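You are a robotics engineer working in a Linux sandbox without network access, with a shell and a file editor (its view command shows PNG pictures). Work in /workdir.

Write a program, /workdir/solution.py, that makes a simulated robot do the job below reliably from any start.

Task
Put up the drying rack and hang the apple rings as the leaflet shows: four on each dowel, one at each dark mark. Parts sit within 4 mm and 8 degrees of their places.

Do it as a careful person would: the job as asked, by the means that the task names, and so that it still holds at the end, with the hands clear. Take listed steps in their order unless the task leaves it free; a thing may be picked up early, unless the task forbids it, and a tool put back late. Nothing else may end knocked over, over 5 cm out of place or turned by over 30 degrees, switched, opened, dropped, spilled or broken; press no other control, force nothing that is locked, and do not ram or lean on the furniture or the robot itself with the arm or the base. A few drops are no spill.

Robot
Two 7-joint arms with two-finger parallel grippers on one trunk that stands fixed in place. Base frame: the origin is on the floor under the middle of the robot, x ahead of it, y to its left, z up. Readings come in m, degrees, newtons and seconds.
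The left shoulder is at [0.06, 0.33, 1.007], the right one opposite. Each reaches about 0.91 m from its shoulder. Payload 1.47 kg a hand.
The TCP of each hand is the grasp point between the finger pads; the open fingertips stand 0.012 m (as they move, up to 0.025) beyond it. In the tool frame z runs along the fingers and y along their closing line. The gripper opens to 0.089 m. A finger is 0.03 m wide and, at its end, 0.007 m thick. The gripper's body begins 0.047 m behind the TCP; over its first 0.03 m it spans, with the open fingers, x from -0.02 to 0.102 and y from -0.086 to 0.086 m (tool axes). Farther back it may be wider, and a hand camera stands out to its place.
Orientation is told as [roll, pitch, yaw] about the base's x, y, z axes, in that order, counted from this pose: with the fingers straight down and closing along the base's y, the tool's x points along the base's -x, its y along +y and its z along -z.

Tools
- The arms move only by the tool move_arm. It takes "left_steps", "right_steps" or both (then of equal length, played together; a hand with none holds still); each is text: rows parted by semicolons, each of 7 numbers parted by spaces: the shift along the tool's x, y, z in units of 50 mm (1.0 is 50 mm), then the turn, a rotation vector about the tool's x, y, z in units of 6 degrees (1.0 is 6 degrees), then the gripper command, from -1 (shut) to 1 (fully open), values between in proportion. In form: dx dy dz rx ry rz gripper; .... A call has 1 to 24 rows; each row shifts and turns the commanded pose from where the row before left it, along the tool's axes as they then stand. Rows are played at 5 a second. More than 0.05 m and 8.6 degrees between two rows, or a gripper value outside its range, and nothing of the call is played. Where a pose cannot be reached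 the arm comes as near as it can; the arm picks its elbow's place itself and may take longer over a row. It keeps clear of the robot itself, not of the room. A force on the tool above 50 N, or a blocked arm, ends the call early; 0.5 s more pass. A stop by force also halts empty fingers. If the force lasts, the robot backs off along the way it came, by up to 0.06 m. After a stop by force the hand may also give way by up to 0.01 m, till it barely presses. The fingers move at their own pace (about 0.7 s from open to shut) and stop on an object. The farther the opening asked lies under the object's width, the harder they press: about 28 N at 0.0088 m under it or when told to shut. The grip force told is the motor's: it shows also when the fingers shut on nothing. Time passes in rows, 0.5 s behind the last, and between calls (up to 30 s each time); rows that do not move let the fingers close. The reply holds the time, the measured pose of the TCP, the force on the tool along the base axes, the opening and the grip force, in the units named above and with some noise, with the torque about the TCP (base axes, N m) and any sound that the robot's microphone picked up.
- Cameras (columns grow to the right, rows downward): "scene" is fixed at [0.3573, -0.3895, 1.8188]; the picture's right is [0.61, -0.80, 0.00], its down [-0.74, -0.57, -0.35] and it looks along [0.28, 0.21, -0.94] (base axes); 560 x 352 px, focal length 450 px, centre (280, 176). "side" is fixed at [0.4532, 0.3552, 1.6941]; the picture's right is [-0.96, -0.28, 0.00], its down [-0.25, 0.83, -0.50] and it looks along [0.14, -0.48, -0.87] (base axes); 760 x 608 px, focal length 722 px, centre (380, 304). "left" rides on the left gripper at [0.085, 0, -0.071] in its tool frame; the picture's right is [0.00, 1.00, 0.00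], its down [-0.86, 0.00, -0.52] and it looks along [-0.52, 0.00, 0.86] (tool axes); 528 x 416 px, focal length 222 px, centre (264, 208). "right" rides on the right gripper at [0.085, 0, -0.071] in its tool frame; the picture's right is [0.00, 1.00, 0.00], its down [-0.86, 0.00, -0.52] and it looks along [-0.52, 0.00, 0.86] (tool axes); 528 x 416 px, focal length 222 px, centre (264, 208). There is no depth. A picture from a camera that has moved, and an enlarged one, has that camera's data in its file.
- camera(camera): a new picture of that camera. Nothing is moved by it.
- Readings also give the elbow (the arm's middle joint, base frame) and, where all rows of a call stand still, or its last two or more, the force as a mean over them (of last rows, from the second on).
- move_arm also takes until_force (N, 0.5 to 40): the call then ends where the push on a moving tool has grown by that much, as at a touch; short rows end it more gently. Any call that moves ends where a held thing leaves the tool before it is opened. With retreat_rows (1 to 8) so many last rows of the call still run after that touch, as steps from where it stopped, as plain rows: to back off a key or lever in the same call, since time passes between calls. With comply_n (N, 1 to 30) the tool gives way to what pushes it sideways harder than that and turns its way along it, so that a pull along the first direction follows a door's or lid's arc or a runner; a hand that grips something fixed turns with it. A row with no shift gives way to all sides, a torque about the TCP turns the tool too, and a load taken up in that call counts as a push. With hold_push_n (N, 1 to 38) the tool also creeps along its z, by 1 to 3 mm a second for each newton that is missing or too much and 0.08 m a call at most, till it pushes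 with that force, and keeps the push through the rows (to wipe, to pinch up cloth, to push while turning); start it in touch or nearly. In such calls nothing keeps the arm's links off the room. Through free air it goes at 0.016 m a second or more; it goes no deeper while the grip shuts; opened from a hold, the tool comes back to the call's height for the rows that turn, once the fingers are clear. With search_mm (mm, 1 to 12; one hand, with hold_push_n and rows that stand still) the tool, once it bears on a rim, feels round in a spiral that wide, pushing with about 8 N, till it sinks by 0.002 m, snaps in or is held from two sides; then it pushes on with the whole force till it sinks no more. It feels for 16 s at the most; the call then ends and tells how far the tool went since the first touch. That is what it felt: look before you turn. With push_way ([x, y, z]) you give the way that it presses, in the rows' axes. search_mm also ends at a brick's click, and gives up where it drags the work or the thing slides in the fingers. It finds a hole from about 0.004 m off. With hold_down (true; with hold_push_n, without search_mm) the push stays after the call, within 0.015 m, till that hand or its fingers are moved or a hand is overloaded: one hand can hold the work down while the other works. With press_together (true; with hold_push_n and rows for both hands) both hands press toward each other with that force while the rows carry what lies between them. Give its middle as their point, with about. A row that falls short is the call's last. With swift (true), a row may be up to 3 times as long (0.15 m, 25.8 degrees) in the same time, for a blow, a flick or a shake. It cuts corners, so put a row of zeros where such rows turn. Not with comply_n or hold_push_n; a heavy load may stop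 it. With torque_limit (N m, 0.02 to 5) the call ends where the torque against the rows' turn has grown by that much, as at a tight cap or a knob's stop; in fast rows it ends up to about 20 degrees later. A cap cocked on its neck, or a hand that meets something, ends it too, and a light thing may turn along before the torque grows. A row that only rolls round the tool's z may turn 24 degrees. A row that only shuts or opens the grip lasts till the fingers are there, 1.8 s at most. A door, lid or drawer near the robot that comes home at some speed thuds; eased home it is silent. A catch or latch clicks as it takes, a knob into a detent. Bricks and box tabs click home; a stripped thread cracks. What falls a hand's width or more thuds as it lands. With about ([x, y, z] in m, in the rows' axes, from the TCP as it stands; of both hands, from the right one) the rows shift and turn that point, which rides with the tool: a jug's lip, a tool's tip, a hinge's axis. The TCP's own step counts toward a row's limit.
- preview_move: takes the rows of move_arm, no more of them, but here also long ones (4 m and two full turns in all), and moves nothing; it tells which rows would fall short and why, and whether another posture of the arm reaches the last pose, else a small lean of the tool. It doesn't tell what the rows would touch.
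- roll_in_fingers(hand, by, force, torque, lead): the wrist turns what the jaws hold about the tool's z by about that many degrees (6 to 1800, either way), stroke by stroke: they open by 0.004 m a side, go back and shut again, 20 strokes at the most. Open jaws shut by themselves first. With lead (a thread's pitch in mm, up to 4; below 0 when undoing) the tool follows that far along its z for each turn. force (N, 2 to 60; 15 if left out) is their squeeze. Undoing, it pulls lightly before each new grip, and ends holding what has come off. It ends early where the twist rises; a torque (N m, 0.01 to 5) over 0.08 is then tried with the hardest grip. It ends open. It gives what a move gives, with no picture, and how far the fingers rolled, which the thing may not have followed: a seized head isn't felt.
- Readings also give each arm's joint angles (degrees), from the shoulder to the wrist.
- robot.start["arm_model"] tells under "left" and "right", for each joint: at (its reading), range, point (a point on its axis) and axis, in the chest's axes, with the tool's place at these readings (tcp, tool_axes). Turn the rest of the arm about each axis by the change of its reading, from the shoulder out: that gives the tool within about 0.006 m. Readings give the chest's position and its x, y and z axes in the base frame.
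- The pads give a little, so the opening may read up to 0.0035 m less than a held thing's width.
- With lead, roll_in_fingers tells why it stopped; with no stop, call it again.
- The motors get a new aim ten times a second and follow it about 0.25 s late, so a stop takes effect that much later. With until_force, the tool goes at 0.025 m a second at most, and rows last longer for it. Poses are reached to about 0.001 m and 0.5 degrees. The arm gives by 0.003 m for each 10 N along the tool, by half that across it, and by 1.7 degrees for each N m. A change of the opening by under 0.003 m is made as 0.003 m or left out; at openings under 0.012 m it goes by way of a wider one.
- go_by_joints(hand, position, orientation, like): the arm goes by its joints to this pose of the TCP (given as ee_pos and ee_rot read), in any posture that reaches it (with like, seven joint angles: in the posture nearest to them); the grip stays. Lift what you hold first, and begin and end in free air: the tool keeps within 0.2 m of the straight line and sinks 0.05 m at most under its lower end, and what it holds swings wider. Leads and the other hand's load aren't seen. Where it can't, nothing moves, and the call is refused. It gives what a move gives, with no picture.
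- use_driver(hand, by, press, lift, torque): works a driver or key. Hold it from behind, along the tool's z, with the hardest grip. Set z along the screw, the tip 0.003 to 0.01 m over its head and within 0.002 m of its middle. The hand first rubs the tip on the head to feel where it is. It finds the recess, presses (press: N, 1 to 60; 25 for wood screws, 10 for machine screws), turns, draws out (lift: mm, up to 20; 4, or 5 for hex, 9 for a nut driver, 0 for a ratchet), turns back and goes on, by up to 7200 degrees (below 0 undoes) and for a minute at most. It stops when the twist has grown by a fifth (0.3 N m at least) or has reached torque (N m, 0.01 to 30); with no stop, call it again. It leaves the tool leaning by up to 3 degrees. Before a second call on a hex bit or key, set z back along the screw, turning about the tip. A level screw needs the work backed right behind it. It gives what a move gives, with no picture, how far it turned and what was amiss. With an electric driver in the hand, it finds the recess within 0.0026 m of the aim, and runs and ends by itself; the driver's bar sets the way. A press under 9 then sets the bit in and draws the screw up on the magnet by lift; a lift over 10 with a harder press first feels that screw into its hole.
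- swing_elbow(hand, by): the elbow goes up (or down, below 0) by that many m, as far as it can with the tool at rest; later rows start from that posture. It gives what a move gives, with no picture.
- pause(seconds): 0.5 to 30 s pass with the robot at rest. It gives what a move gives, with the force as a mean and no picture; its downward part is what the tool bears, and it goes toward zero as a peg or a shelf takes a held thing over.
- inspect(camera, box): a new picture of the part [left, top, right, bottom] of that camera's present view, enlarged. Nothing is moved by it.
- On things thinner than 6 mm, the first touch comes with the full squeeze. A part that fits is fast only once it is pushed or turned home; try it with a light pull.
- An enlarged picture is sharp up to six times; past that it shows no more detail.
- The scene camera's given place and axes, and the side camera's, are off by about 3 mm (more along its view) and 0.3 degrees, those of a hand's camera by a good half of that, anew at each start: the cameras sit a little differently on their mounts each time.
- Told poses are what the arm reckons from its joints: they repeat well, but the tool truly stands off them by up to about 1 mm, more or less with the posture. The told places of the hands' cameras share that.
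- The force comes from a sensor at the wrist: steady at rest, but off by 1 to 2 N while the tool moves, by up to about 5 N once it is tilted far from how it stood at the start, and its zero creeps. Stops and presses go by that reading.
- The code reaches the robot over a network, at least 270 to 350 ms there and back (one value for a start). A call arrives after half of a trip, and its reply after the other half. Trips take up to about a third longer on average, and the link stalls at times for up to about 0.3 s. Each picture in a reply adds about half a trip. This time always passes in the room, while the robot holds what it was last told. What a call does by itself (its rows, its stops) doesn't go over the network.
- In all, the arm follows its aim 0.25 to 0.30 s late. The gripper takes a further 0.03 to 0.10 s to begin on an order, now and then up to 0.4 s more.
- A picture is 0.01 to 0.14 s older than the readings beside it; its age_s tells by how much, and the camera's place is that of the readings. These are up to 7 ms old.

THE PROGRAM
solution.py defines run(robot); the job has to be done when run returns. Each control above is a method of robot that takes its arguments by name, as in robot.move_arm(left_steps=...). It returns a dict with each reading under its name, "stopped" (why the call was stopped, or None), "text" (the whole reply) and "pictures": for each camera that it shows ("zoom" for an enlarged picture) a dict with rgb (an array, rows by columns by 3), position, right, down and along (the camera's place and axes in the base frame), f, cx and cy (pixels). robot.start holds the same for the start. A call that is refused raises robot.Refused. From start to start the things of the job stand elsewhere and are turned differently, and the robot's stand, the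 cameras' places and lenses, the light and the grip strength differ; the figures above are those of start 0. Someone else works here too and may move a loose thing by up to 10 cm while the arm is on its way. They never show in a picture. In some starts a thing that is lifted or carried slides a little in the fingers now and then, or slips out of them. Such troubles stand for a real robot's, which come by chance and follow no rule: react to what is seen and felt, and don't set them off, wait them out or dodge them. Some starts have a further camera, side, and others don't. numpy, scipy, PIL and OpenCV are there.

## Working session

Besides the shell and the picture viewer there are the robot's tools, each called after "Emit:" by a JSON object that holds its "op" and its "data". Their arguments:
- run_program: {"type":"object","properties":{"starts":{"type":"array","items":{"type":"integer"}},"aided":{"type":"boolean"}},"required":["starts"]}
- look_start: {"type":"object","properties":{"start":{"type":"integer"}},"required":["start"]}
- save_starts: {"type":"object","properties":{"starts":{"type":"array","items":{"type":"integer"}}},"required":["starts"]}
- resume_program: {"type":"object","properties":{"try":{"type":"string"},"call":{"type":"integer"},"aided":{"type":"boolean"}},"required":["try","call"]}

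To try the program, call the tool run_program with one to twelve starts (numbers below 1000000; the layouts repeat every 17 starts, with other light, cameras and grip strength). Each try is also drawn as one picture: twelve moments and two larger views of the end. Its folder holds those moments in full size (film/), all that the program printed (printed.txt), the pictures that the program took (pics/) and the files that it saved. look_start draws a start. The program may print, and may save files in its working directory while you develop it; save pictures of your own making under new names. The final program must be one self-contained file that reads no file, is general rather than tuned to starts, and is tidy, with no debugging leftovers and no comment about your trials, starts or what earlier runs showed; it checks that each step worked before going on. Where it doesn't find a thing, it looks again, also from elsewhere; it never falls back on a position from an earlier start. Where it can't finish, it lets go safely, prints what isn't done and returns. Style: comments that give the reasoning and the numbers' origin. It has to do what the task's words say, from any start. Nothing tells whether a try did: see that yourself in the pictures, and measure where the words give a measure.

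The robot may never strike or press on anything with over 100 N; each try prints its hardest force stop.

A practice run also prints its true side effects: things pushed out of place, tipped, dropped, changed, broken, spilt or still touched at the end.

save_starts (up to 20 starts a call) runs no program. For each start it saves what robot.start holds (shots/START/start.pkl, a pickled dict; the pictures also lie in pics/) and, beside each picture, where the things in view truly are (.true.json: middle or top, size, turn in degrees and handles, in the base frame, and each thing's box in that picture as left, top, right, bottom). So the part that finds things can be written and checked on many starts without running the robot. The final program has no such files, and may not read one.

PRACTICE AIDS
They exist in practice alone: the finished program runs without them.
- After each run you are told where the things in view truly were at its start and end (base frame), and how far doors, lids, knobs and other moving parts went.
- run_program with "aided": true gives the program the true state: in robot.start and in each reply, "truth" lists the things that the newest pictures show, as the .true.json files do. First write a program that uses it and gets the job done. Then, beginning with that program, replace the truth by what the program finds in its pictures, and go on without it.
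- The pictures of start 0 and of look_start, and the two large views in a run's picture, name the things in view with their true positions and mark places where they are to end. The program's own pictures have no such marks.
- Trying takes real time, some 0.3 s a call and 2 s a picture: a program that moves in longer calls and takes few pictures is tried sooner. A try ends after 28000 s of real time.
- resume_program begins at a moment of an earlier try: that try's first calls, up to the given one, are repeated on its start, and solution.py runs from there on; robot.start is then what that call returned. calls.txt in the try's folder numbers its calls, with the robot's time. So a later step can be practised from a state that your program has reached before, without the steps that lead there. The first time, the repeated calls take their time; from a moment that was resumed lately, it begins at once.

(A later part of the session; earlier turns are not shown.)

```bash
cd /workdir && cat src/c_fit.py src/d_find.py src/e_world.py
```

```text
# ---------------------------------------------------------------- pictures and outline fits

def told_camera(raw):
    return Pose(raw['position'], frame(raw['along'], np.array(raw['right'])))


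class Picture:
    """A picture with its camera, and the blocks that were in the way when it was taken."""

    def __init__(self, raw, camera, hands=()):
        self.rgb = cv2.GaussianBlur(raw['rgb'].astype(np.float32), (0, 0), 0.8)
        self.eye, self.axes = camera.p, camera.R.T
        self.f = raw['f']
        self.centre = np.array([raw['cx'], raw['cy']]) - 0.5
        self.size = np.array(self.rgb.shape[1::-1])
        self.hands = [b for b in hands if b.distance(self.eye) > 0.005]       # without the camera itself
        self.slopes = [cv2.Sobel(self.rgb, cv2.CV_32F, *d, scale=1 / 8) for d in ((1, 0), (0, 1))]

    def depth(self, points):
        return (points - self.eye) @ self.axes[2]

    def pixel(self, points):
        d = (points - self.eye) @ self.axes.T
        return self.centre + self.f * d[..., :2] / np.maximum(d[..., 2:], 1e-4)

    def shows(self, points, border=2):
        uv = self.pixel(points)
        return np.all((uv > border) & (uv < self.size - 1 - border), -1)

    def sample(self, image, uv):
        uv = uv.astype(np.float32)
        return cv2.remap(image, uv[..., 0], uv[..., 1], cv2.INTER_LINEAR, borderMode=cv2.BORDER_REPLICATE)

    def outline(self, part, pose, others):
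        """The part's visible edge points, and the normals of those edges in the picture."""
        points, ways = part.edges(pose.local(self.eye))
        points, ways = pose.at(points), ways @ pose.R.T
        along = self.pixel(points + 1e-4 * ways) - self.pixel(points)
        # An edge that points nearly at the camera is short in the picture: thin its points out.
        extent = norm(along) * np.maximum(self.depth(points), 1e-4) / (1e-4 * self.f)
        keep = self.shows(points) & (np.diff(np.floor(np.cumsum(np.minimum(2.5 * extent, 1))), prepend=0) > 0)
        for block in [*self.hands, *others]:
            keep &= ~block.hides(self.eye, points, 0.0005)
        return points[keep], unit(along[keep] @ [[0, 1], [-1, 0]])

    def edges_across(self, uv, normals, reach):
        """Offsets (pixels) and strengths (0 to 1) of the picture's edges along each normal."""
        steps = np.arange(-reach - 1, reach + 2)
        where = uv[:, None] + steps[:, None] * normals[:, None]
        gx, gy = (self.sample(s, where) for s in self.slopes)
        nx, ny = normals.T[:, :, None, None]
        # Contrast relative to the brightness, so that a part in the hand's shadow counts the same.
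        level = norm(self.sample(self.rgb, where)).mean(1, keepdims=True) + 50
        across = norm(gx * nx + gy * ny) / level
        lengthwise = norm(gy * nx - gx * ny) / level
        a, b, c = across[:, :-2], across[:, 1:-1], across[:, 2:]
        offsets = steps[1:-1] + np.clip(0.5 * (a - c) / np.minimum(a - 2 * b + c, -1e-9), -0.5, 0.5)
        clean = np.maximum(b - lengthwise[:, 1:-1], 0) ** 2
        return offsets, np.where((b > a) & (b >= c), clean / (clean + 0.025 ** 2), 0)


def fit(part, pictures, play, reach, others=(), start=None):
    """Move a part until its outline lies on the pictures' edges.

    `play` is how far it may be from its present pose: three lengths and three angles in its own
    axes, 0 where it cannot move. Edges are sought within `reach`. Each outline point is drawn to
    the edges near it, and "near" shrinks step by step, so clutter and shadows drop out.
    Returns the pose, the share of the outline that found an edge, and the number of points seen.
    """
    play = np.r_[play[:3], np.radians(play[3:])]
    pose = start or part.pose
    support = count = 0
    for radius in (reach, reach / 2, reach / 4):
        rows = []
        for picture in pictures:
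            points, normals = picture.outline(part, pose, others)
            if not len(points):
                continue
            uv, scale = picture.pixel(points), picture.depth(points) / picture.f
            # How far each point moves along its normal, in m, as the part shifts and turns.
            ray = (uv - picture.centre) / picture.f
            pull = np.column_stack([normals, -np.sum(normals * ray, 1)]) @ picture.axes @ pose.R
            slope = np.hstack([pull, np.cross(pose.local(points), pull)])
            window = int(np.clip(1.5 * radius / scale.min(), 3, 40))
            offsets, strengths = picture.edges_across(uv, normals, window)
            rows.append((slope * play, offsets * scale[:, None], strengths, scale[:, None]))
        count = sum(len(r[0]) for r in rows)
        if count < 8:
            return pose, 0, count
        drift = part.pose.inverse() * pose
        drift = np.r_[drift.p, np.radians(turn_of(drift.R))] / np.maximum(play, 1e-9) * (play > 0)
        step = np.zeros(6)
        for blur in radius * 0.7 ** np.arange(1, 7):
            A, b, support = np.eye(6), -drift, 0
            for slope, offsets, strengths, scale in rows:
                miss = offsets - (slope @ step)[:, None]
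                near = strengths * np.exp(-0.5 * (miss / np.maximum(blur, 0.8 * scale)) ** 2)
                # Neighbouring points share their errors: all of them together count as about 30
                # readings that are each good to 0.3 mm or half a pixel.
                weight = near / (near.sum(1, keepdims=True) + 0.15) * min(1, 30 / count)
                weight /= 0.0003 ** 2 + (0.5 * scale) ** 2
                A = A + (slope.T * weight.sum(1)) @ slope
                b = b + slope.T @ (weight * offsets).sum(1)
                support += (strengths * (np.abs(miss) < np.maximum(part.blur, scale))).max(1).sum() / count
            step = np.linalg.solve(A, b)
        step *= play
        pose = pose * Pose(step[:3], turn_by(np.degrees(step[3:])))
    return pose, support, count


def best_fit(part, pictures, play, reach, others, starts):
    """The best of the fits from several first guesses."""
    return max((fit(part, pictures, play, reach, others, s) for s in starts), key=lambda found: found[1])


# ---------------------------------------------------------------- finding things from scratch

# Tints as (log R/G, log G/B), counted from the table's: neither shade nor a colour cast changes them.
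TINTS = {'table': [(0, 0), (0.06, -0.04)], 'mat': [(-0.13, -0.25)], 'grey': [(0.2, -0.14)],
         'apple': [(0.26, 0), (0.6, 0.05), (0.9, 0.1)], 'light wood': [(0.33, 0.13), (0.35, 0.21)], 'dark wood': [(0.48, 0.27)]}
TABLE_TINT = (-0.19, 0.15)          # in white light

# The plan of the table: cells of 2 mm, over all that the arms reach.
CELL, GRID_FROM, GRID_CELLS = 0.002, np.array([0.4, -0.8]), np.array([330, 750])


def stuffs(picture):
    """For each stuff, how much each pixel looks like it (0 to 1)."""
    tint = -np.diff(np.log(picture.rgb + 4))
    table = np.array(TABLE_TINT, np.float32)
    for radius in (0.1, 0.06, 0.04):
        near = norm(tint - table) < radius
        table = tint[near].mean(0) if near.any() else table
    like = {name: np.exp(-0.5 * (np.min([norm(tint - table - t) for t in tints], 0) / 0.06) ** 2) + 1e-30
            for name, tints in TINTS.items()}
    total = sum(like.values())
    return {name: (value / total).astype(np.float32) for name, value in like.items()}


def unhidden(picture, blocks, margin):
    """1 for the pixels that lie so many pixels or more beside all the blocks."""
    mask = np.ones(picture.rgb.shape[:2], np.float32)
    for block in blocks:
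        points = block.skin(0.02)
        uv = picture.pixel(points[picture.depth(points) > 0.005])
        if len(uv) > 2:
            cv2.fillConvexPoly(mask, cv2.convexHull(uv.astype(np.int32)), 0)
    return cv2.erode(mask, np.ones((2 * margin + 1,) * 2))


class Survey:
    """Pictures from several places, laid over one another in the plan.

    A point inside a part has the part's tint in all of them; a point beside or above it does not.
    What the known blocks of a stuff cover does not count, lest they be found a second time.
    """

    def __init__(self, pictures, known):
        self.pictures = pictures
        self.masks = [unhidden(p, p.hands, 4) for p in pictures]
        self.stuffs = [{name: like * unhidden(p, known.get(name, ()), 2) for name, like in stuffs(p).items()} for p in pictures]
        self.layers = {}

    def views(self, stuff, z):
        """Each picture's plan of a stuff at a height, and which cells of it that picture shows."""
        for picture, mask, like in zip(self.pictures, self.masks, self.stuffs):
            lens = np.array([[picture.f, 0, picture.centre[0]], [0, picture.f, picture.centre[1]], [0, 0, 1]])
            to_pixel = lens @ picture.axes @ np.column_stack([CELL * Y, CELL * X, np.r_[GRID_FROM, z] - picture.eye])
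            plan = cv2.warpPerspective(np.dstack([like[stuff] * mask, mask]), to_pixel, GRID_CELLS[::-1],
                                       flags=cv2.INTER_LINEAR | cv2.WARP_INVERSE_MAP)
            yield plan[..., 0], plan[..., 1]

    def layer(self, stuff, z):
        """The share of the pictures that show the stuff, for each cell at a height."""
        key = stuff, round(z / CELL)
        if key not in self.layers:
            like, seen = np.sum(list(self.views(stuff, key[1] * CELL)), 0)
            self.layers[key] = like / (seen + 0.2)
        return self.layers[key]

    def bare(self):
        """The cells in which some picture shows the table or a mat."""
        bare = np.max([a[0] + b[0] for a, b in zip(self.views('table', TABLE), self.views('mat', TABLE))], 0) > 0.6
        return cv2.morphologyEx(bare.astype(np.uint8), cv2.MORPH_OPEN, np.ones((5, 5)))

    def likeness(self, part):
        """For each cell: how much more of the part's stuff is inside it than round it, were it there."""
        size = np.abs(part.pose.R) @ part.half
        ticks = [CELL * np.arange(-n, n + 1) for n in (size[:2] / CELL).astype(int) + 5]
        cells = np.stack(np.meshgrid(*ticks, 0, indexing='ij'), -1)[:, :, 0]
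        heights = part.pose.p[2] - np.arange(0.001 - size[2], size[2], 2 * part.half.min())
        out = np.array([part.block().distance(cells + z * Z) for z in heights])
        inside, halo = out < 0, (out > 0.002) & (out < 0.008)
        kernels = (inside / max(1, inside.sum()) - halo / halo.sum()).astype(np.float32)
        return sum(cv2.filter2D(self.layer(part.stuff, z), -1, k, borderType=cv2.BORDER_CONSTANT)
                   for z, k in zip(heights, kernels))

    def guesses(self, kind, ways, allowed):
        """The likely poses for a kind of part, the likeliest first. A part has a likeness of 0.43
        or more; other things of its tint stay under 0.35."""
        ways = list(resting(kind, *ways))
        best, which = np.zeros(GRID_CELLS, np.float32), np.zeros(GRID_CELLS, int)
        for i, way in enumerate(ways):
            likeness = self.likeness(kind(way)) * allowed
            which[likeness > best] = i
            best = np.maximum(best, likeness)
        peaks = np.argwhere((best > 0.36) & (best == cv2.dilate(best, np.ones((9, 9)))))
        for cell in sorted(peaks, key=lambda cell: -best[tuple(cell)])[:20]:
            yield ways[which[tuple(cell)]].shifted(np.r_[GRID_FROM + CELL * cell, 0])
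# ---------------------------------------------------------------- what is where

class World:
    """The things on the table. How far the job has come is read from where they are."""
    KINDS = (Base, Post, Dowel, Ring, Mat)          # those that hide others first

    def __init__(self):
        self.things = []
        self.rest = []                              # the block of the dowels' stand, once it is known
        self.middle = np.array([0.7, 0, TABLE])     # of the work: straight ahead until the base is seen
        self.belied = []                            # places of finds that turned out doubtful
        self.bare = np.zeros(GRID_CELLS, np.uint8)
        self.table = None                           # the cells that belong to the table's top
        self.tall = None                            # each cell's distance to walls, leaflets and the like

    def all(self, kind):
        return [t for t in self.things if type(t) is kind]

    def parts(self):
        return [t for t in self.things if type(t) is not Mat]

    def others(self, part):
        return [p.block() for p in self.parts() if p is not part]

    def forget(self, *parts):
        self.things = [t for t in self.things if t not in parts]

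    def doubt(self, *parts):
        self.belied += [part.pose.p for part in parts]
        self.forget(*parts)

    def missing(self):
        return [kind for kind in self.KINDS if len(self.all(kind)) < kind.count]

    def is_complete(self):
        return self.missing() in ([], [Mat])

    @property
    def base(self):
        return next(iter(self.all(Base)), None)

    # -- the rack

    def post_in(self, row, side):
        seat = self.base.seat(row, side)
        return next((p for p in self.all(Post) if norm(p.pose.p - seat.p) < SOCKET_DEEP / 2
                     and abs(p.pose.R[:, 1] @ seat.R[:, 1]) > 0.9), None)

    def dowel_in(self, row):
        bed = self.base.bed(row)
        return next((d for d in self.all(Dowel) if abs(d.pose.R[:, 1] @ bed.R[:, 1]) > 0.998
                     and np.all(np.abs(bed.local(d.pose.p)) < [0.006, 0.032, 0.006])), None)

    def rings_on(self, dowel, toward=1):
        """The rings round a dowel, in their order toward a side."""
        rings = [r for r in self.all(Ring) if dowel.block().distance(r.pose.p) < HOLE_R
                 and abs(r.pose.R[:, 2] @ dowel.pose.R[:, 1]) > 0.6]
        return sorted(rings, key=lambda r: toward * dowel.station_of(r.pose.p))

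    def placed(self):
        rings = [ring for dowel in self.all(Dowel) for ring in self.rings_on(dowel)]
        if not self.base:
            return rings
        return rings + [self.post_in(row, side) for row in ROWS for side in SIDES] + [self.dowel_in(row) for row in ROWS]

    def loose(self, kind):
        placed = self.placed()
        return [p for p in self.all(kind) if not p.carried and p not in placed]

    def is_full(self, row):
        dowel = self.base and self.dowel_in(row)
        return bool(dowel) and len(self.rings_on(dowel)) == len(MARKS)

    def faults(self):
        if not self.base:
            yield 'the base was not found'
            return
        for row, name in zip(ROWS, ('far', 'near')):
            yield from (f'a {name} post is missing' for side in SIDES if not self.post_in(row, side))
            if not self.is_full(row):
                yield f'the {name} dowel ' + ('lacks rings' if self.dowel_in(row) else 'is not in its forks')

    # -- measuring

    def in_sight(self, part, pictures, points=15):
        return sum(len(p.outline(part, part.pose, self.others(part))[0]) for p in pictures) >= points

    def measure(self, part, pictures, play, reach=0.004, needed=0.6, starts=()):
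        """Refine a part's pose from pictures; False if they do not show it there."""
        pose, support, _ = best_fit(part, pictures, play, reach, self.others(part), [part.pose, *starts])
        if support >= needed:
            part.pose = pose
        return support >= needed

    def seek(self, part, pictures, guesses, play, reach=0.004, needed=0.6):
        """The same for a part that may be at any of some poses."""
        others = self.others(part)
        pose, support, _ = max((fit(type(part)(g), pictures, play, reach, others) for g in guesses), key=lambda f: f[1])
        if support >= needed:
            part.pose = pose
        return support >= needed

    def measure_base(self, pictures, play, needed=0.6):
        """The same for the base, with all that stands on it; True also where it is out of sight."""
        riders = {p: self.base.pose.inverse() * p.pose for p in self.placed() if p and not p.carried}
        if self.in_sight(self.base, pictures) and not self.measure(self.base, pictures, play, needed=needed):
            return False
        for rider, place in riders.items():
            rider.pose = self.base.pose * place
        return True

    def ground(self, part):
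        """A part lies on something, which tells its height and tilt better than the pictures do:
        its underside takes the lowest plane that clears all beneath it. Where that hangs on the
        last 2 mm of an edge, the pictures decide."""
        level = part.pose.squared(Z)
        thick = np.abs(level.R[2]) @ part.half
        outline = (Block(level, part.half, part.disc).skin(0.01) - level.p) * [1, 1, 0]
        under = np.vstack([share * outline for share in (1, 0.8, 0.6, 0.4)])
        lower = [t for t in self.all(Base) + self.all(Ring) if t.pose.p[2] < level.p[2] - thick / 2]
        on_stand = type(part) is Dowel and abs(level.p[2] - thick - TABLE - REST_SEAT) < 0.004
        rests = []
        for margin in (-0.002, 0.002):
            heights = np.full(len(under), TABLE + REST_SEAT * on_stand)
            for floor in self.all(Mat) + lower:
                over = floor.block().distance(under + np.r_[level.p[:2], floor.pose.p[2]]) < margin
                heights[over] = np.maximum(heights[over], floor.pose.p[2] + floor.half[2])
            a, b, height = linprog(Z, -(under + Z), -heights, bounds=(None, None)).x
            rests.append(Pose(np.r_[level.p[:2], height + thick], level.squared(unit([-a, -b, 1])).R))
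        best = min(rests, key=lambda pose: pose.gap_to(part.pose)[1])
        if best.is_near(part.pose, 0.007 if best.p[2] < part.pose.p[2] else 0.015, 9):     # it cannot be sunk in
            part.pose = best

    # -- finding

    def distance_to_tall(self, points):
        if self.tall is None:
            return np.ones(len(points))
        cells = np.clip(np.rint((points[:, :2] - GRID_FROM) / CELL).astype(int), 0, GRID_CELLS - 1)
        return self.tall[cells[:, 0], cells[:, 1]]

    def map_table(self, survey):
        """What hides more of the table than the kit can (0.25 m square) counts as tall. A wall
        beside the table is taken to go on toward the robot."""
        self.bare |= survey.bare()
        widths = self.bare.sum(1)
        front = np.argmax(widths > widths.max() / 2)
        self.bare[:front] = 0
        self.table = cv2.morphologyEx(np.pad(self.bare, 125), cv2.MORPH_CLOSE, np.ones((125, 125)))[125:-125, 125:-125]
        free = self.table.copy()
        free[:front + 10] = self.table[front:front + 20].max(0)
        self.tall = cv2.distanceTransform(free, cv2.DIST_L2, 5) * CELL

    def drop_moved(self, pictures):
        """Forget what is no longer where it was. Only near pictures can tell that."""
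        if self.base and not self.measure_base(pictures, Base.play, Base.shown):
            self.forget(self.base)
        for thing in [t for kind in self.KINDS[1:] for t in self.loose(kind)]:
            near = [p for p in pictures if norm(p.eye - thing.pose.p) < 0.43]
            if self.in_sight(thing, near, 40):
                pose, support, _ = fit(thing, near, thing.play, 0.005, self.others(thing))
                if support < 0.8 * thing.shown or norm(pose.p - thing.pose.p) > 0.008:
                    self.forget(thing)

    def search(self, pictures, kinds=KINDS, fallen=False):
        """Search the pictures for those of some kinds that are missing."""
        survey = Survey(pictures, {Ring.stuff: [r.block() for r in self.all(Ring)],
                                   Post.stuff: [p.block() for p in self.all(Post) + self.all(Dowel)] + self.rest})
        self.map_table(survey)
        for kind in [k for k in kinds if k in self.missing()]:
            for guess in survey.guesses(kind, kind.fallen if fallen else kind.laid_out, self.table):
                # Where a find was belied, more is asked the next time.
                needed = kind.shown + 0.12 * min(2, sum(norm(guess.p - place) < 0.008 for place in self.belied))
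                self.add(kind, pictures, kind(guess).twins(), kind(guess).play, needed)
        for part in self.loose(Post) + self.loose(Dowel) + self.loose(Ring):
            self.ground(part)
        self.place_rest()
        if self.base:
            self.middle = self.base.pose.p

    def search_rack(self, picture):
        """What is in the rack has much the tint of the base, so each place there is tried instead."""
        def add(kind, guesses):
            return self.add(kind, [picture], guesses, kind.play_in_rack, kind.shown + 0.1)
        for row in ROWS:
            for side in SIDES:
                add(Post, [self.base.seat(row, side)])
            add(Dowel, [self.base.bed(row) * Pose(y * Y) for y in np.arange(-0.03, 0.031, 0.006)])
        for dowel in set(self.all(Dowel)) - set(self.loose(Dowel)):
            while add(Ring, [dowel.hanging(y, askew) for y in np.arange(-0.12, 0.121, 0.005) for askew in (0, -15, 15)]):
                pass

    def add(self, kind, pictures, guesses, play, needed):
        """Take a missing thing into the list; False if the pictures show it at none of some poses."""
        if kind not in self.missing():
            return False
        fits = [fit(kind(g), pictures, play, 0.005, self.others(None)) for g in guesses if self.is_vacant(kind(g))]
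        for pose, support, count in sorted(fits, key=lambda found: -found[1]):
            if support >= needed and count >= 25 and self.is_vacant(kind(pose)):
                self.things.append(kind(pose))
                return True
        return False

    def is_vacant(self, thing):
        """Whether nothing known is where a thing would be; a dowel may pass through a ring."""
        points = Block(thing.pose, thing.half / 2).skin(0.01)
        return not any(np.mean(t.block().distance(points) < 0) > 0.3 for t in self.things
                       if {type(t), type(thing)} != {Ring, Dowel} and (type(t) is Mat) == (type(thing) is Mat))

    def place_rest(self):
        """The stand lies midway under its two dowels, 44 mm apart; under one, on either side."""
        on_it = [d.pose for d in self.loose(Dowel) if abs(d.pose.p[2] - DOWEL_R - TABLE - REST_SEAT) < 0.001]
        if on_it and not all(self.rest and self.rest[0].distance(p.p) < 0 for p in on_it):
            middle = np.mean([p.p for p in on_it], 0) * [1, 1, 0] + (TABLE + REST_HALF[2]) * Z
            self.rest = [Block(Pose(middle, on_it[0].R), REST_HALF + 0.022 * X * (len(on_it) == 1))]
```

```bash
cd /workdir && sed -n 1,290p src/f_hand.py
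```

```text
# ---------------------------------------------------------------- arms and hands

class Arm:
    """The kinematics of one arm. The controller takes the least joint motion that follows the
    tool, and so does `solve`, so a move can be tried out here before it is made."""
    ELBOW_UP = np.array([[0, 10, 0, 120, 0, bend, 0.0] for bend in (25, -35)])     # wrist bent either way

    def __init__(self, start, name):
        model = start['arm_model'][name]
        chest = Pose(start['chest position'], np.array(start['chest axes']).T)
        self.at = np.array(model['at'])
        self.axes = unit(np.array(model['axis']) @ chest.R.T)
        self.points = chest.at(model['point'])
        x, _, z = np.array(model['tool_axes'])
        self.tool = chest * Pose(model['tcp'], frame(z, x))
        self.low, self.high = np.array(model['range']).T + [[8], [-8]]
        self.low[3] = 27            # the elbow is stretched at 23

    def forward(self, q):
        """The tool's pose, and each joint's place and axis."""
        link, points, axes = Pose(np.zeros(3)), [], []
        for axis, point, angle in zip(self.axes, self.points, q - self.at):
            points.append(link.at(point))
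            axes.append(link.R @ axis)
            R = turn(axis, angle)
            link = link * Pose(point - R @ point, R)
        return link * self.tool, np.array(points), np.array(axes)

    def strain(self, q):
        """How far each joint is into the margin at its ends."""
        return np.maximum(0, np.maximum(self.low - q, q - self.high))

    @staticmethod
    def twist(q):
        """How far the rolling joints are turned (they end at 175); a nearly stretched elbow counts alike."""
        return max(np.abs(q[::2]).max(), 200 - 1.5 * q[3])

    @staticmethod
    def is_tame(joints):
        """Whether the elbow stays up along a track. Where joints race, the arm passes near a
        singular posture, and which way the controller leaves that cannot be foretold."""
        elbow = np.abs(np.array(joints)[:, 2])
        return elbow.max() < max(30, elbow[0] + 5) and np.abs(np.diff(joints, axis=0)).max() < 18

    def solve(self, pose, q, upright=0):
        """Joints near q for a pose, or None; the first `upright` steps also turn the elbow up."""
        low, high = np.minimum(self.low, q - 0.5), np.maximum(self.high, q + 0.5)     # it may start in the margin
        for i in range(40):
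            tool, points, axes = self.forward(q)
            # 0.3 m weighs turns against shifts.
            miss = np.r_[pose.p - tool.p, 0.3 * np.radians(turn_of(pose.R @ tool.R.T))]
            settling = i < upright
            if norm(miss) < 3e-4 and not settling:
                return q
            J = np.vstack([np.cross(axes, tool.p - points).T, 0.3 * axes.T])
            inverse = J.T @ np.linalg.inv(J @ J.T + (1e-5 + 0.1 * miss @ miss) * np.eye(6))
            step = np.degrees(inverse @ miss)
            if settling:
                wish = -q * [0, 0, 0.5, 0, 0.1, 0, 0]
                step += wish - inverse @ J @ wish
            q = np.clip(q + step * min(1, 20 / np.abs(step).max()), low, high)
        return None

    def upright_postures(self, pose):
        """The elbow-up postures for a pose: the wrist can be bent either way."""
        first = next((q for q in (self.solve(pose, seed, 25) for seed in self.ELBOW_UP) if q is not None), None)
        if first is None:
            return []
        flipped = first * [1, 1, 1, 1, 1, -1, 1]
        flipped[[4, 6]] -= 180 * np.sign(flipped[[4, 6]])
        second = self.solve(pose, np.clip(flipped, self.low, self.high), 25)
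        return [first] if second is None or np.abs(second - first).max() < 15 else [first, second]


# One way to do a thing: the hand passes through the stops. `onward()` gives the poses that it must
# be able to reach afterwards, or None if there are none that would do.
Option = collections.namedtuple('Option', 'cost stops part onward', defaults=(None, tuple))


def path_through(stops, length, angle):
    """Poses along the straight lines from stop to stop (the first left out), at most so far apart."""
    poses = []
    for a, b in zip(stops, stops[1:]):
        distance, turned = a.gap_to(b)
        count = int(max(1, np.ceil(distance / length), np.ceil(turned / angle)))
        poses += [a.toward(b, (i + 1) / count) for i in range(count)]
    return poses


class Hand:
    WIDEST = 0.0888
    CRUISE = 0.875                              # the hung rings reach up to 0.858
    DOWNWARD = 31                               # the tool's tilt at which the camera looks straight down

    def __init__(self, robot, world, name, readings):
        self.robot, self.world, self.name, self.readings = robot, world, name, readings
        self.side = 1 if name == 'left' else -1
        self.arm = Arm(robot.start, name)
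        self.other = None
        self.asked = self.WIDEST
        self.load = {}                          # part -> its pose in tool axes; the gripped one first
        self.mount = self.pose.inverse() * told_camera(robot.start['pictures'][name])
        self.skins = {}
        self.tried = []                         # where the options ended that it has set out for

    # -- readings

    def read(self, key):
        return self.readings[f'{self.name}_{key}']

    @property
    def pose(self):
        told = Rotation.from_euler('xyz', self.read('ee_rot'), degrees=True).as_matrix()
        return Pose(self.read('ee_pos'), told @ np.diag([-1.0, 1.0, -1.0]))

    @property
    def joints(self):
        return np.array(self.read('joint angles'))

    @property
    def gap(self):
        return self.read('finger_gap')

    @property
    def held(self):
        return next(iter(self.load), None)

    @property
    def girth(self):
        """The links are up to 75 mm thick from their axes. The empty hand plans with 10 mm to spare,
        so that its plan still holds when a part sits a little otherwise than foreseen."""
        return 0.075 if self.load else 0.085

    def note(self, reply):
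        self.readings.update(reply)
        for hand in (self, self.other):
            for part, grip in hand.load.items():
                part.pose = hand.pose * grip
        return reply

    def carry(self, part):
        """From now on the part rides with the tool as it lies at present, and so do the rings on it."""
        for rider in [part, *(self.world.rings_on(part) if type(part) is Dowel else ())]:
            self.load[rider], rider.carried = self.pose.inverse() * rider.pose, True

    def unload(self, *parts):
        for part in parts or list(self.load):
            self.load.pop(part, None)
            part.carried = False

    def holds_something(self):
        """Fingers that stopped short of what was asked, and press, have something between them."""
        return self.gap > self.asked + (0.004 if self.asked == 0 else 0.0003) and self.read('grasp_force') > 0.5

    def blocks(self):
        return [b.moved(self.pose) for b in hand_blocks(self.gap)]

    # -- pictures

    def picture(self, raw, reply):
        self.note(reply)
        joints = self.other.arm.forward(self.other.joints)[1]
        links = [Block(Pose((a + b) / 2, frame(b - a, X + 0.01)), [0.06, 0.06, norm(b - a) / 2 + 0.04])
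                 for a, b in ((joints[3], joints[4]), (joints[4], joints[6]))]
        return Picture(raw, self.pose * self.mount, self.blocks() + self.other.blocks() + links)

    def look(self, points=None):
        """A picture; with points, one enlarged as far as it still shows them all."""
        if points is None:
            reply = self.robot.camera(camera=self.name)
            return self.picture(reply['pictures'][self.name], reply)
        lens = self.robot.start['pictures'][self.name]
        size = np.array(lens['rgb'].shape[1::-1])
        seen = (self.pose * self.mount).local(points)
        uv = np.clip([lens['cx'], lens['cy']] + lens['f'] * seen[:, :2] / np.maximum(seen[:, 2:], 0.01), 0, size)
        half = size * np.clip(((np.ptp(uv, axis=0) + 30) / size).max(), 0.2, 1) / 2
        middle = np.clip((uv.min(0) + uv.max(0)) / 2, half, size - half)
        reply = self.robot.inspect(camera=self.name, box=[int(round(v)) for v in (*(middle - half), *(middle + half))])
        return self.picture(reply['pictures']['zoom'], reply)

    def look_at(self, *parts):
        return self.look(np.vstack([p.block().skin(0.05) for p in parts]))

    def regrip(self, pose):
        """The held part turns out to lie at a pose; what rides on it goes along."""
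        change = pose * self.held.pose.inverse()
        for part in self.load:
            part.pose = change * part.pose
            self.load[part] = self.pose.inverse() * part.pose

    def measure_grip(self, pictures, play, reach=0.004, starts=()):
        """See how the held part sits. Between the pads it can only slide, and swing about the closing line."""
        world, part, tool = self.world, self.held, self.pose
        before = part.pose
        if not world.measure(part, pictures, play, reach, starts=starts):
            pads, slides = tool.at(fingertip(self.gap) * Z), (0, -0.004, 0.004, -0.008, 0.008)
            slid = [before.turned(turn(tool.R[:, 1], a), pads).shifted(tool.R @ [x, 0, z])
                    for a, x, z in itertools.product(range(-15, 16, 3), slides, slides)]
            if not world.seek(part, pictures, slid, play, reach, needed=0.7):
                return False
        found, part.pose = part.pose, before
        self.regrip(found)
        return True

    def calibrate(self):
        """Find how the camera really sits on its mount, from where it sees the fingertips."""
        self.open(0.058)
        picture = self.look(self.pose.at([[0.015, s * 0.036, 0.02] for s in (-1, 1)]))
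        tips = Fingertips(self.pose, self.gap)
        picture.hands = []
        starts = [tips.pose.shifted(np.array([a, 0, b]) @ picture.axes)
                  for a in (-0.003, -0.0015, 0, 0.0015, 0.003) for b in (-0.003, 0, 0.003)]
        pose, support, _ = best_fit(tips, [picture], [0.003, 0.003, 0.003, 0, 0, 0], 0.003, (), starts)
        if support > 0.8:
            self.mount = self.mount.shifted(-tips.pose.local(pose.p))
        return support > 0.8

    # -- planning

    def skin(self, gap, load):
        key = round(gap, 3)
        if key not in self.skins:
            self.skins[key] = np.vstack([b.skin(0.005 if b.pose.p[2] > -0.03 else 0.012) for b in hand_blocks(key)])
        return np.vstack([self.skins[key], *(Block(grip, p.half, p.disc).skin(0.008) for p, grip in load.items())])

    def room(self, poses, gap=None, target=None, load=None):
        """For each pose, how far hand and load stay from things (30 mm at most), and above table and mats."""
        load = self.load if load is None else load
        skin = self.skin(self.gap if gap is None else gap, load)
        world = self.world
        things = [p.block() for p in world.parts() if p not in load and p is not target]
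        things += world.rest + self.other.blocks()
        mats = [Block(m.pose, MAT_HALF + [0.003, 0.003, 0]) for m in world.all(Mat)]     # their edges are known to 2 mm
        rooms, heights = [], []
        for pose in poses:
            points = pose.at(skin)
            low, high = points.min(0) - 0.03, points.max(0) + 0.03

            def nearest(blocks):
                for block in blocks:
                    size = np.abs(block.pose.R) @ block.half
                    if np.all(block.pose.p + size > low) and np.all(block.pose.p - size < high):
                        yield block.distance(points).min()
            rooms.append(min([0.03, world.distance_to_tall(points).min(), *nearest(things)]))
            heights.append(min([points[:, 2].min() - TABLE, *nearest(mats)]))
        return np.array(rooms), np.array(heights)

    def arm_room(self, q):
        """How far the axes of elbow, forearm and wrist stay from walls, table and high parts. A part
        only ever meets the wrist's housing, which is 25 mm thinner than the links. The forearm
        keeps 40 mm more from a wall: beside the robot, out of sight, a door frame may stand out."""
        _, joints, axes = self.arm.forward(q)
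        forearm = pointing(axes[4], joints[3] - joints[4])
        points = np.array([joints[6], joints[4], joints[4] + 0.15 * forearm, joints[4] + 0.3 * forearm, joints[3]])
        high = [p for p in self.world.parts() if p.pose.p[2] > TABLE + 0.03 and p not in self.load]
        near = [p.block().distance(joints[4]) + 0.025 for p in high if norm(p.pose.p - joints[4]) < 0.2]
        return min([*self.world.distance_to_tall(points) - [0, 0, 0.04, 0.04, 0.04], points[:, 2].min() - TABLE, *near])

    def follow(self, stops, q, steered=True):
        """Poses and joints along straight moves from stop to stop, or None if the arm cannot make
        them: either steered with the elbow up, or as the controller would by itself."""
        needed, allowed = min(self.girth, self.arm_room(q) - 0.002), self.arm.strain(q) + 1
        track = [(stops[0], q)]
        for pose in path_through(stops, 0.04, 6):
            q = self.arm.solve(pose, q, 2 if steered else 0)
            if q is None or self.arm_room(q) < needed or np.any(self.arm.strain(q) > allowed):
                return None
            track.append((pose, q))
        return track

    def postures(self, *stops):
        """Elbow-up joints for the first pose from which the arm can go on through the others,
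        each with the worst twist on the way; the least twisted first."""
        tracks = [self.follow(stops, q) for q in self.arm.upright_postures(stops[0]) if self.arm_room(q) > self.girth]
        return sorted(((max(self.arm.twist(q) for _, q in t), t[0][1]) for t in tracks if t), key=lambda found: found[0])

    def is_free(self, poses, needed):
        for start in range(3):      # every third pose first, so that a blocked way is soon dropped
            rooms, heights = self.room(poses[start::3])
            if np.any(rooms < needed) or np.any(heights < 0.003):
                return False
        return True

    def way_up(self, pose, more):
        """Stops from a pose to where hand and load pass over the finished rack, and that much more.
        Where the arm is stretched, the way leans toward its shoulder."""
        lowest = pose.at(self.skin(self.gap, self.load))[:, 2].min()
        rise = max(0, self.CRUISE - lowest) + more
        outward = (pose.p - self.arm.points[1]) * [1, 1, 0]
        lean = np.clip(norm(outward) - 0.74, 0, 0.06 + more)
```

```bash
cd /workdir && sed -n 290,540p src/f_hand.py
```

```text
        lean = np.clip(norm(outward) - 0.74, 0, 0.06 + more)
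        top = pose.shifted(rise * Z - lean * unit(outward))
        return [pose, pose.shifted(min(rise, 0.02) * Z), top] if lean else [pose, top]

    def low_ways(self, goal):
        """Stops of free ways to the goal on straight lines: direct, else level and round what
        stands between, else as little higher as need be. They never bend toward the table's edge."""
        here = self.pose
        needed = min(0.008, self.room([here, goal])[0].min() - 0.001)
        aside = unit(np.cross(Z, goal.p - here.p + 1e-6 * X))
        ways = [[here, goal]]
        for height in max(here.p[2], goal.p[2]) + np.array([0, 0.015, 0.04, 0.07, 0.1, 0.15]):
            up, over = (p.shifted((height - p.p[2]) * Z) for p in (here, goal))
            bends = [up.toward(over, share).shifted(sign * by * aside)
                     for by, sign, share in itertools.product((0.025, 0.05, 0.09), (1, -1), (0.5, 0.15, 0.85))]
            ways.append([here, up, over, goal])
            ways += [[here, up, bend, over, goal] for bend in bends if bend.p[0] >= min(here.p[0], goal.p[0])]
        return (way for way in ways if self.is_free(path_through(way, 0.012, 5), needed))

    def swing_is_free(self, start, end):
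        """Whether the arm can go by its joints, which all turn evenly, from one posture to another."""
        joints = np.linspace(start, end, 3 + int(np.abs(end - start).max() / 3))
        rooms, heights = self.room([self.arm.forward(q)[0] for q in joints])
        return (rooms.min() >= min(0.018, rooms[0] - 0.002, rooms[-1] - 0.002)
                and heights.min() > max(0.008, min(heights[0], heights[-1], self.CRUISE - TABLE) - 0.012)
                and min(self.arm_room(q) for q in joints) > min(self.girth, self.arm_room(start) - 0.002))

    def hops(self, track):
        """The few places on a track between which the arm can go by its joints."""
        while len(track) > 1:
            start = track[0][1]
            far = next((i for i in range(len(track) - 1, 1, -1)
                        if np.abs(track[i][1] - start).max() < 50 and self.swing_is_free(start, track[i][1])), 1)
            track = track[far:]
            yield track[0]

    def high_way(self, goal, then):
        """A free way up, across by the joints and down: the stops up, the joints, the stops down."""
        here = self.pose
        needed = min(0.012, self.room([here, goal])[0].min() - 0.001)
        for more in (0, 0.03, 0.06, 0.1, 0.15):
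            up, down = self.way_up(here, more), self.way_up(goal, more)[::-1]
            track = self.follow(up, self.joints, steered=False)
            if track and self.is_free(path_through(up, 0.015, 5) + path_through(down, 0.015, 5), needed):
                for _, end in self.postures(*down, *then):
                    if self.swing_is_free(track[-1][1], end):
                        return up, end, down
        return None

    def choose(self, options, gap, load=None):
        """The best of some options, or None. Each millimetre of room up to 12 makes up for a cost
        of 1, a posture near the arm's limits adds up to 5, and so does each like try before."""
        best, least = None, np.inf
        for option in sorted(options, key=lambda o: o.cost):
            if option.cost - 12 >= least:
                break
            stops = option.stops
            rooms, heights = self.room([stops[0], *path_through(stops, 0.02, 10)], gap, option.part, load)
            alike = sum(stops[-1].is_near(pose, 0.015, 7) for pose in self.tried)
            cost = option.cost - 1000 * min(rooms.min(), 0.012) + 5 * alike
            if cost < least and rooms.min() > 0.0015 and heights.min() > 0.0004 and self.postures(*stops):
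                onward = option.onward()
                for twist, _ in self.postures(*stops, *onward)[:1] if onward is not None else ():
                    if cost + max(0, twist - 130) / 8 < least:
                        best, least = option, cost + max(0, twist - 130) / 8
        return best

    # -- moving

    @property
    def home(self):
        return self.viewpoint(-0.17, 0.32)

    def viewpoint(self, ahead, aside, height=0.28):
        """A pose for looking down on the table, from the middle of the work; the elbow keeps off a wall."""
        x, y, _ = self.world.middle + [ahead, self.side * aside, 0]
        return Pose([x, np.clip(y, -0.42, 0.42), TABLE + height], leaning(0, 35))

    def play(self, rows, **options):
        grip = 2 * self.asked / self.WIDEST - 1
        text = '; '.join(' '.join(f'{v:.5f}' for v in (*row, grip)) for row in rows)
        return self.note(self.robot.move_arm(**{f'{self.name}_steps': text}, **options))

    def open(self, gap):
        """Set the opening, and wait for the fingers (0.7 s for the whole way, 5 rows a second)."""
        rows = 2 + int(abs(self.gap - gap) / 0.02)
        self.asked = gap
        return self.play([np.zeros(6)] * rows)

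    def move(self, *stops, pace=0.04, guard=None):
        """Go straight from stop to stop, `pace` per row at most, starting and ending each gently.
        With a guard (N), returns False where the tool met that force on the way."""
        rows, last = [], self.pose
        for start, stop in zip((last, *stops), stops):
            distance, turned = start.gap_to(stop)
            if stop is not stops[-1] and distance < 0.001 and turned < 0.5:
                continue
            count = int(np.ceil(max(distance / pace, turned / min(8, 250 * pace), 0.1) * (1 if guard else np.pi / 2)))
            for i in range(1, count + 1):
                pose = start.toward(stop, i / count if guard else (1 - np.cos(np.pi * i / count)) / 2)
                rows.append((np.r_[last.local(pose.p) / 0.05, turn_of(last.R.T @ pose.R) / 6], stop))
                last = pose
        for i in range(0, len(rows), 24):
            reply = self.play([r[0] for r in rows[i:i + 24]], **({'until_force': guard} if guard else {}))
            if guard and 'as much as was asked' in (reply['stopped'] or ''):
                return False
            self.check(reply)
        self.check_reached(stops[-1], 0.015)
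        return True

    def check_reached(self, goal, within):
        if norm(self.pose.p - goal.p) > within:
            raise Trouble(f'the {self.name} arm fell short')

    def check(self, reply):
        if 'left the tool' in (reply['stopped'] or '') or any(h.load and h.gap < 0.004 for h in (self, self.other)):
            raise Trouble('a hand lost what it held')
        if reply['stopped']:
            raise Trouble(f'the {self.name} arm was stopped: {reply["stopped"]}')

    def settle(self, goal, within=0.0005):
        """Joint friction leaves the tool up to 2 mm off; nudge it until the readings agree."""
        for _ in range(4):
            if not self.pose.is_near(goal, within, 600 * within):
                self.move(goal, pace=0.01)
        self.check_reached(goal, 0.003)

    def feel_down(self):
        """Let the arm feel round in a spiral for the hole under what it holds."""
        self.play([np.zeros(6)] * 2, hold_push_n=10, search_mm=4, push_way=(-Z @ self.pose.R).tolist())

    def approach(self, options, gap, pace=0.04):
        """Go to the first stop of the best option to which there is a way; returns that, or None."""
        options = list(options)
        for _ in range(6):
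            choice = self.choose(options, gap)
            if not choice:
                break
            if self.go(choice.stops[0], [*choice.stops[1:], *choice.onward()], pace):
                self.tried.append(choice.stops[-1])
                return choice
            options = [o for o in options if not o.stops[0].is_near(choice.stops[0], 0.03, 14)]
        return None

    def travel(self, goal, then=(), pace=0.04):
        if not self.go(goal, then, pace):
            raise Trouble(f'the {self.name} hand has no free way')

    def go(self, goal, then=(), pace=0.04):
        """Go to a pose through free air, in a posture from which the poses `then` can be reached;
        False if there is no such way.

        A load is carried low, so that it would not fall far. The empty hand makes long ways over
        the top and by the joints, which puts the elbow up again: on straight lines the posture
        creeps toward the joints' ends.
        """
        direct = self.load or self.pose.is_near(goal, 0.13, 25)
        return ((direct and self.go_low(goal, then, pace)) or self.go_high(goal, then)
                or (not direct and self.go_low(goal, then, pace))
                or (not self.load and bool(self.postures(goal, *then)) and self.go_high(self.home, ())
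                    and (self.go_high(goal, then) or self.go_low(goal, then, pace))))

    def go_low(self, goal, then, pace):
        for way in itertools.islice(self.low_ways(goal), 4):
            track = self.follow(way, self.joints, steered=False)
            if track and self.arm.is_tame([q for _, q in track]) and self.follow([goal, *then], track[-1][1]):
                self.move(*way[1:], pace=pace)
                return True
            # Left to itself the controller would throw the elbow out: set the posture on the way.
            track = self.follow(way, self.joints)
            if track and self.follow([goal, *then], track[-1][1]):
                return all(self.swing(*hop) for hop in self.hops(track))
        return False

    def go_high(self, goal, then):
        way = self.high_way(goal, then) if len(self.load) < 2 else None        # hung rings must stay level
        if not way:
            return False
        up, joints, (over, *down) = way
        if self.pose.gap_to(up[-1])[0] > 0.003:
            self.move(*up[1:], pace=0.03)
        if not self.swing(over, joints):
            return False
        if over.gap_to(goal)[0] > 0.001:
            self.move(*down, pace=0.03)
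        return True

    def swing(self, pose, joints, splits=2):
        told = Rotation.from_matrix(pose.R @ np.diag([-1.0, 1.0, -1.0])).as_euler('xyz', degrees=True)
        try:
            reply = self.robot.go_by_joints(hand=self.name, position=pose.p.tolist(), orientation=told.tolist(),
                                            like=joints.tolist())
        except self.robot.Refused:
            # A long swing that is refused may be granted in halves.
            half = (self.joints + joints) / 2
            return splits > 0 and self.swing(self.arm.forward(half)[0], half, splits - 1) and self.swing(pose, joints, splits - 1)
        self.check(self.note(reply))
        return True

    def raise_elbow(self):
        """From a low posture the elbow would swing out sideways, where a wall may be."""
        if abs(self.read('elbow')[1]) > 0.43:
            self.note(self.robot.swing_elbow(hand=self.name, by=0.2))

    def make_way(self):
        """Leave the middle of the table to the other hand."""
        if not self.load and (self.side * (self.pose.p - self.world.middle)[1] < 0.2 or self.pose.p[2] < 0.97):
            self.travel(self.home)

    def back_off(self):
        """Leave wherever the empty hand is by the clearest way: up, back along the fingers, or between."""
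        here = self.pose
        ways = [here.shifted(0.05 * unit(a * Z - b * here.R[:, 2])) for a, b in ((1, 0), (1, 1), (0, 1))]
        ways = [way for way in ways if self.follow([here, way], self.joints, steered=False)] or ways
        way = max(ways, key=lambda w: np.minimum(self.room(path_through([here, w], 0.005, 5))[0], 0.005).sum())
        self.move(way, pace=0.01, guard=6)

    def grasp(self, part, width=None):
        """Close on a part; False if the fingers did not stop at its width."""
        width = width or part.width
        asked = width - RING_GIVE if type(part) is Ring else 0
        for _ in range(3):
            if not self.open(asked)['stopped']:
                break
            self.open(width + 0.006)            # a touch that flickered has halted the fingers
        if not self.holds_something():
            self.play([np.zeros(6)] * 2)        # the gripper is at times 0.4 s late
        if self.holds_something() and width - 0.004 < self.gap < width + 0.002:
            self.carry(part)
            return True
        return False

    def still_holds(self):
        """Close again, since a stop halts the fingers, and feel whether the load is between them."""
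        gap = self.gap
        self.open(self.asked)
        return self.holds_something() and self.gap > gap - 0.003

    def release(self, gap):
        self.unload()
        self.open(gap)
        if self.gap < gap - 0.003:
            self.play([np.zeros(6)] * 3)

    def let_go(self):
        """The last resort: lower the load until it touches something, and leave it there."""
        self.move(self.pose.shifted((TABLE - self.pose.p[2]) * Z), pace=0.005, guard=3)
        self.release(self.held.opening)
        self.back_off()
```

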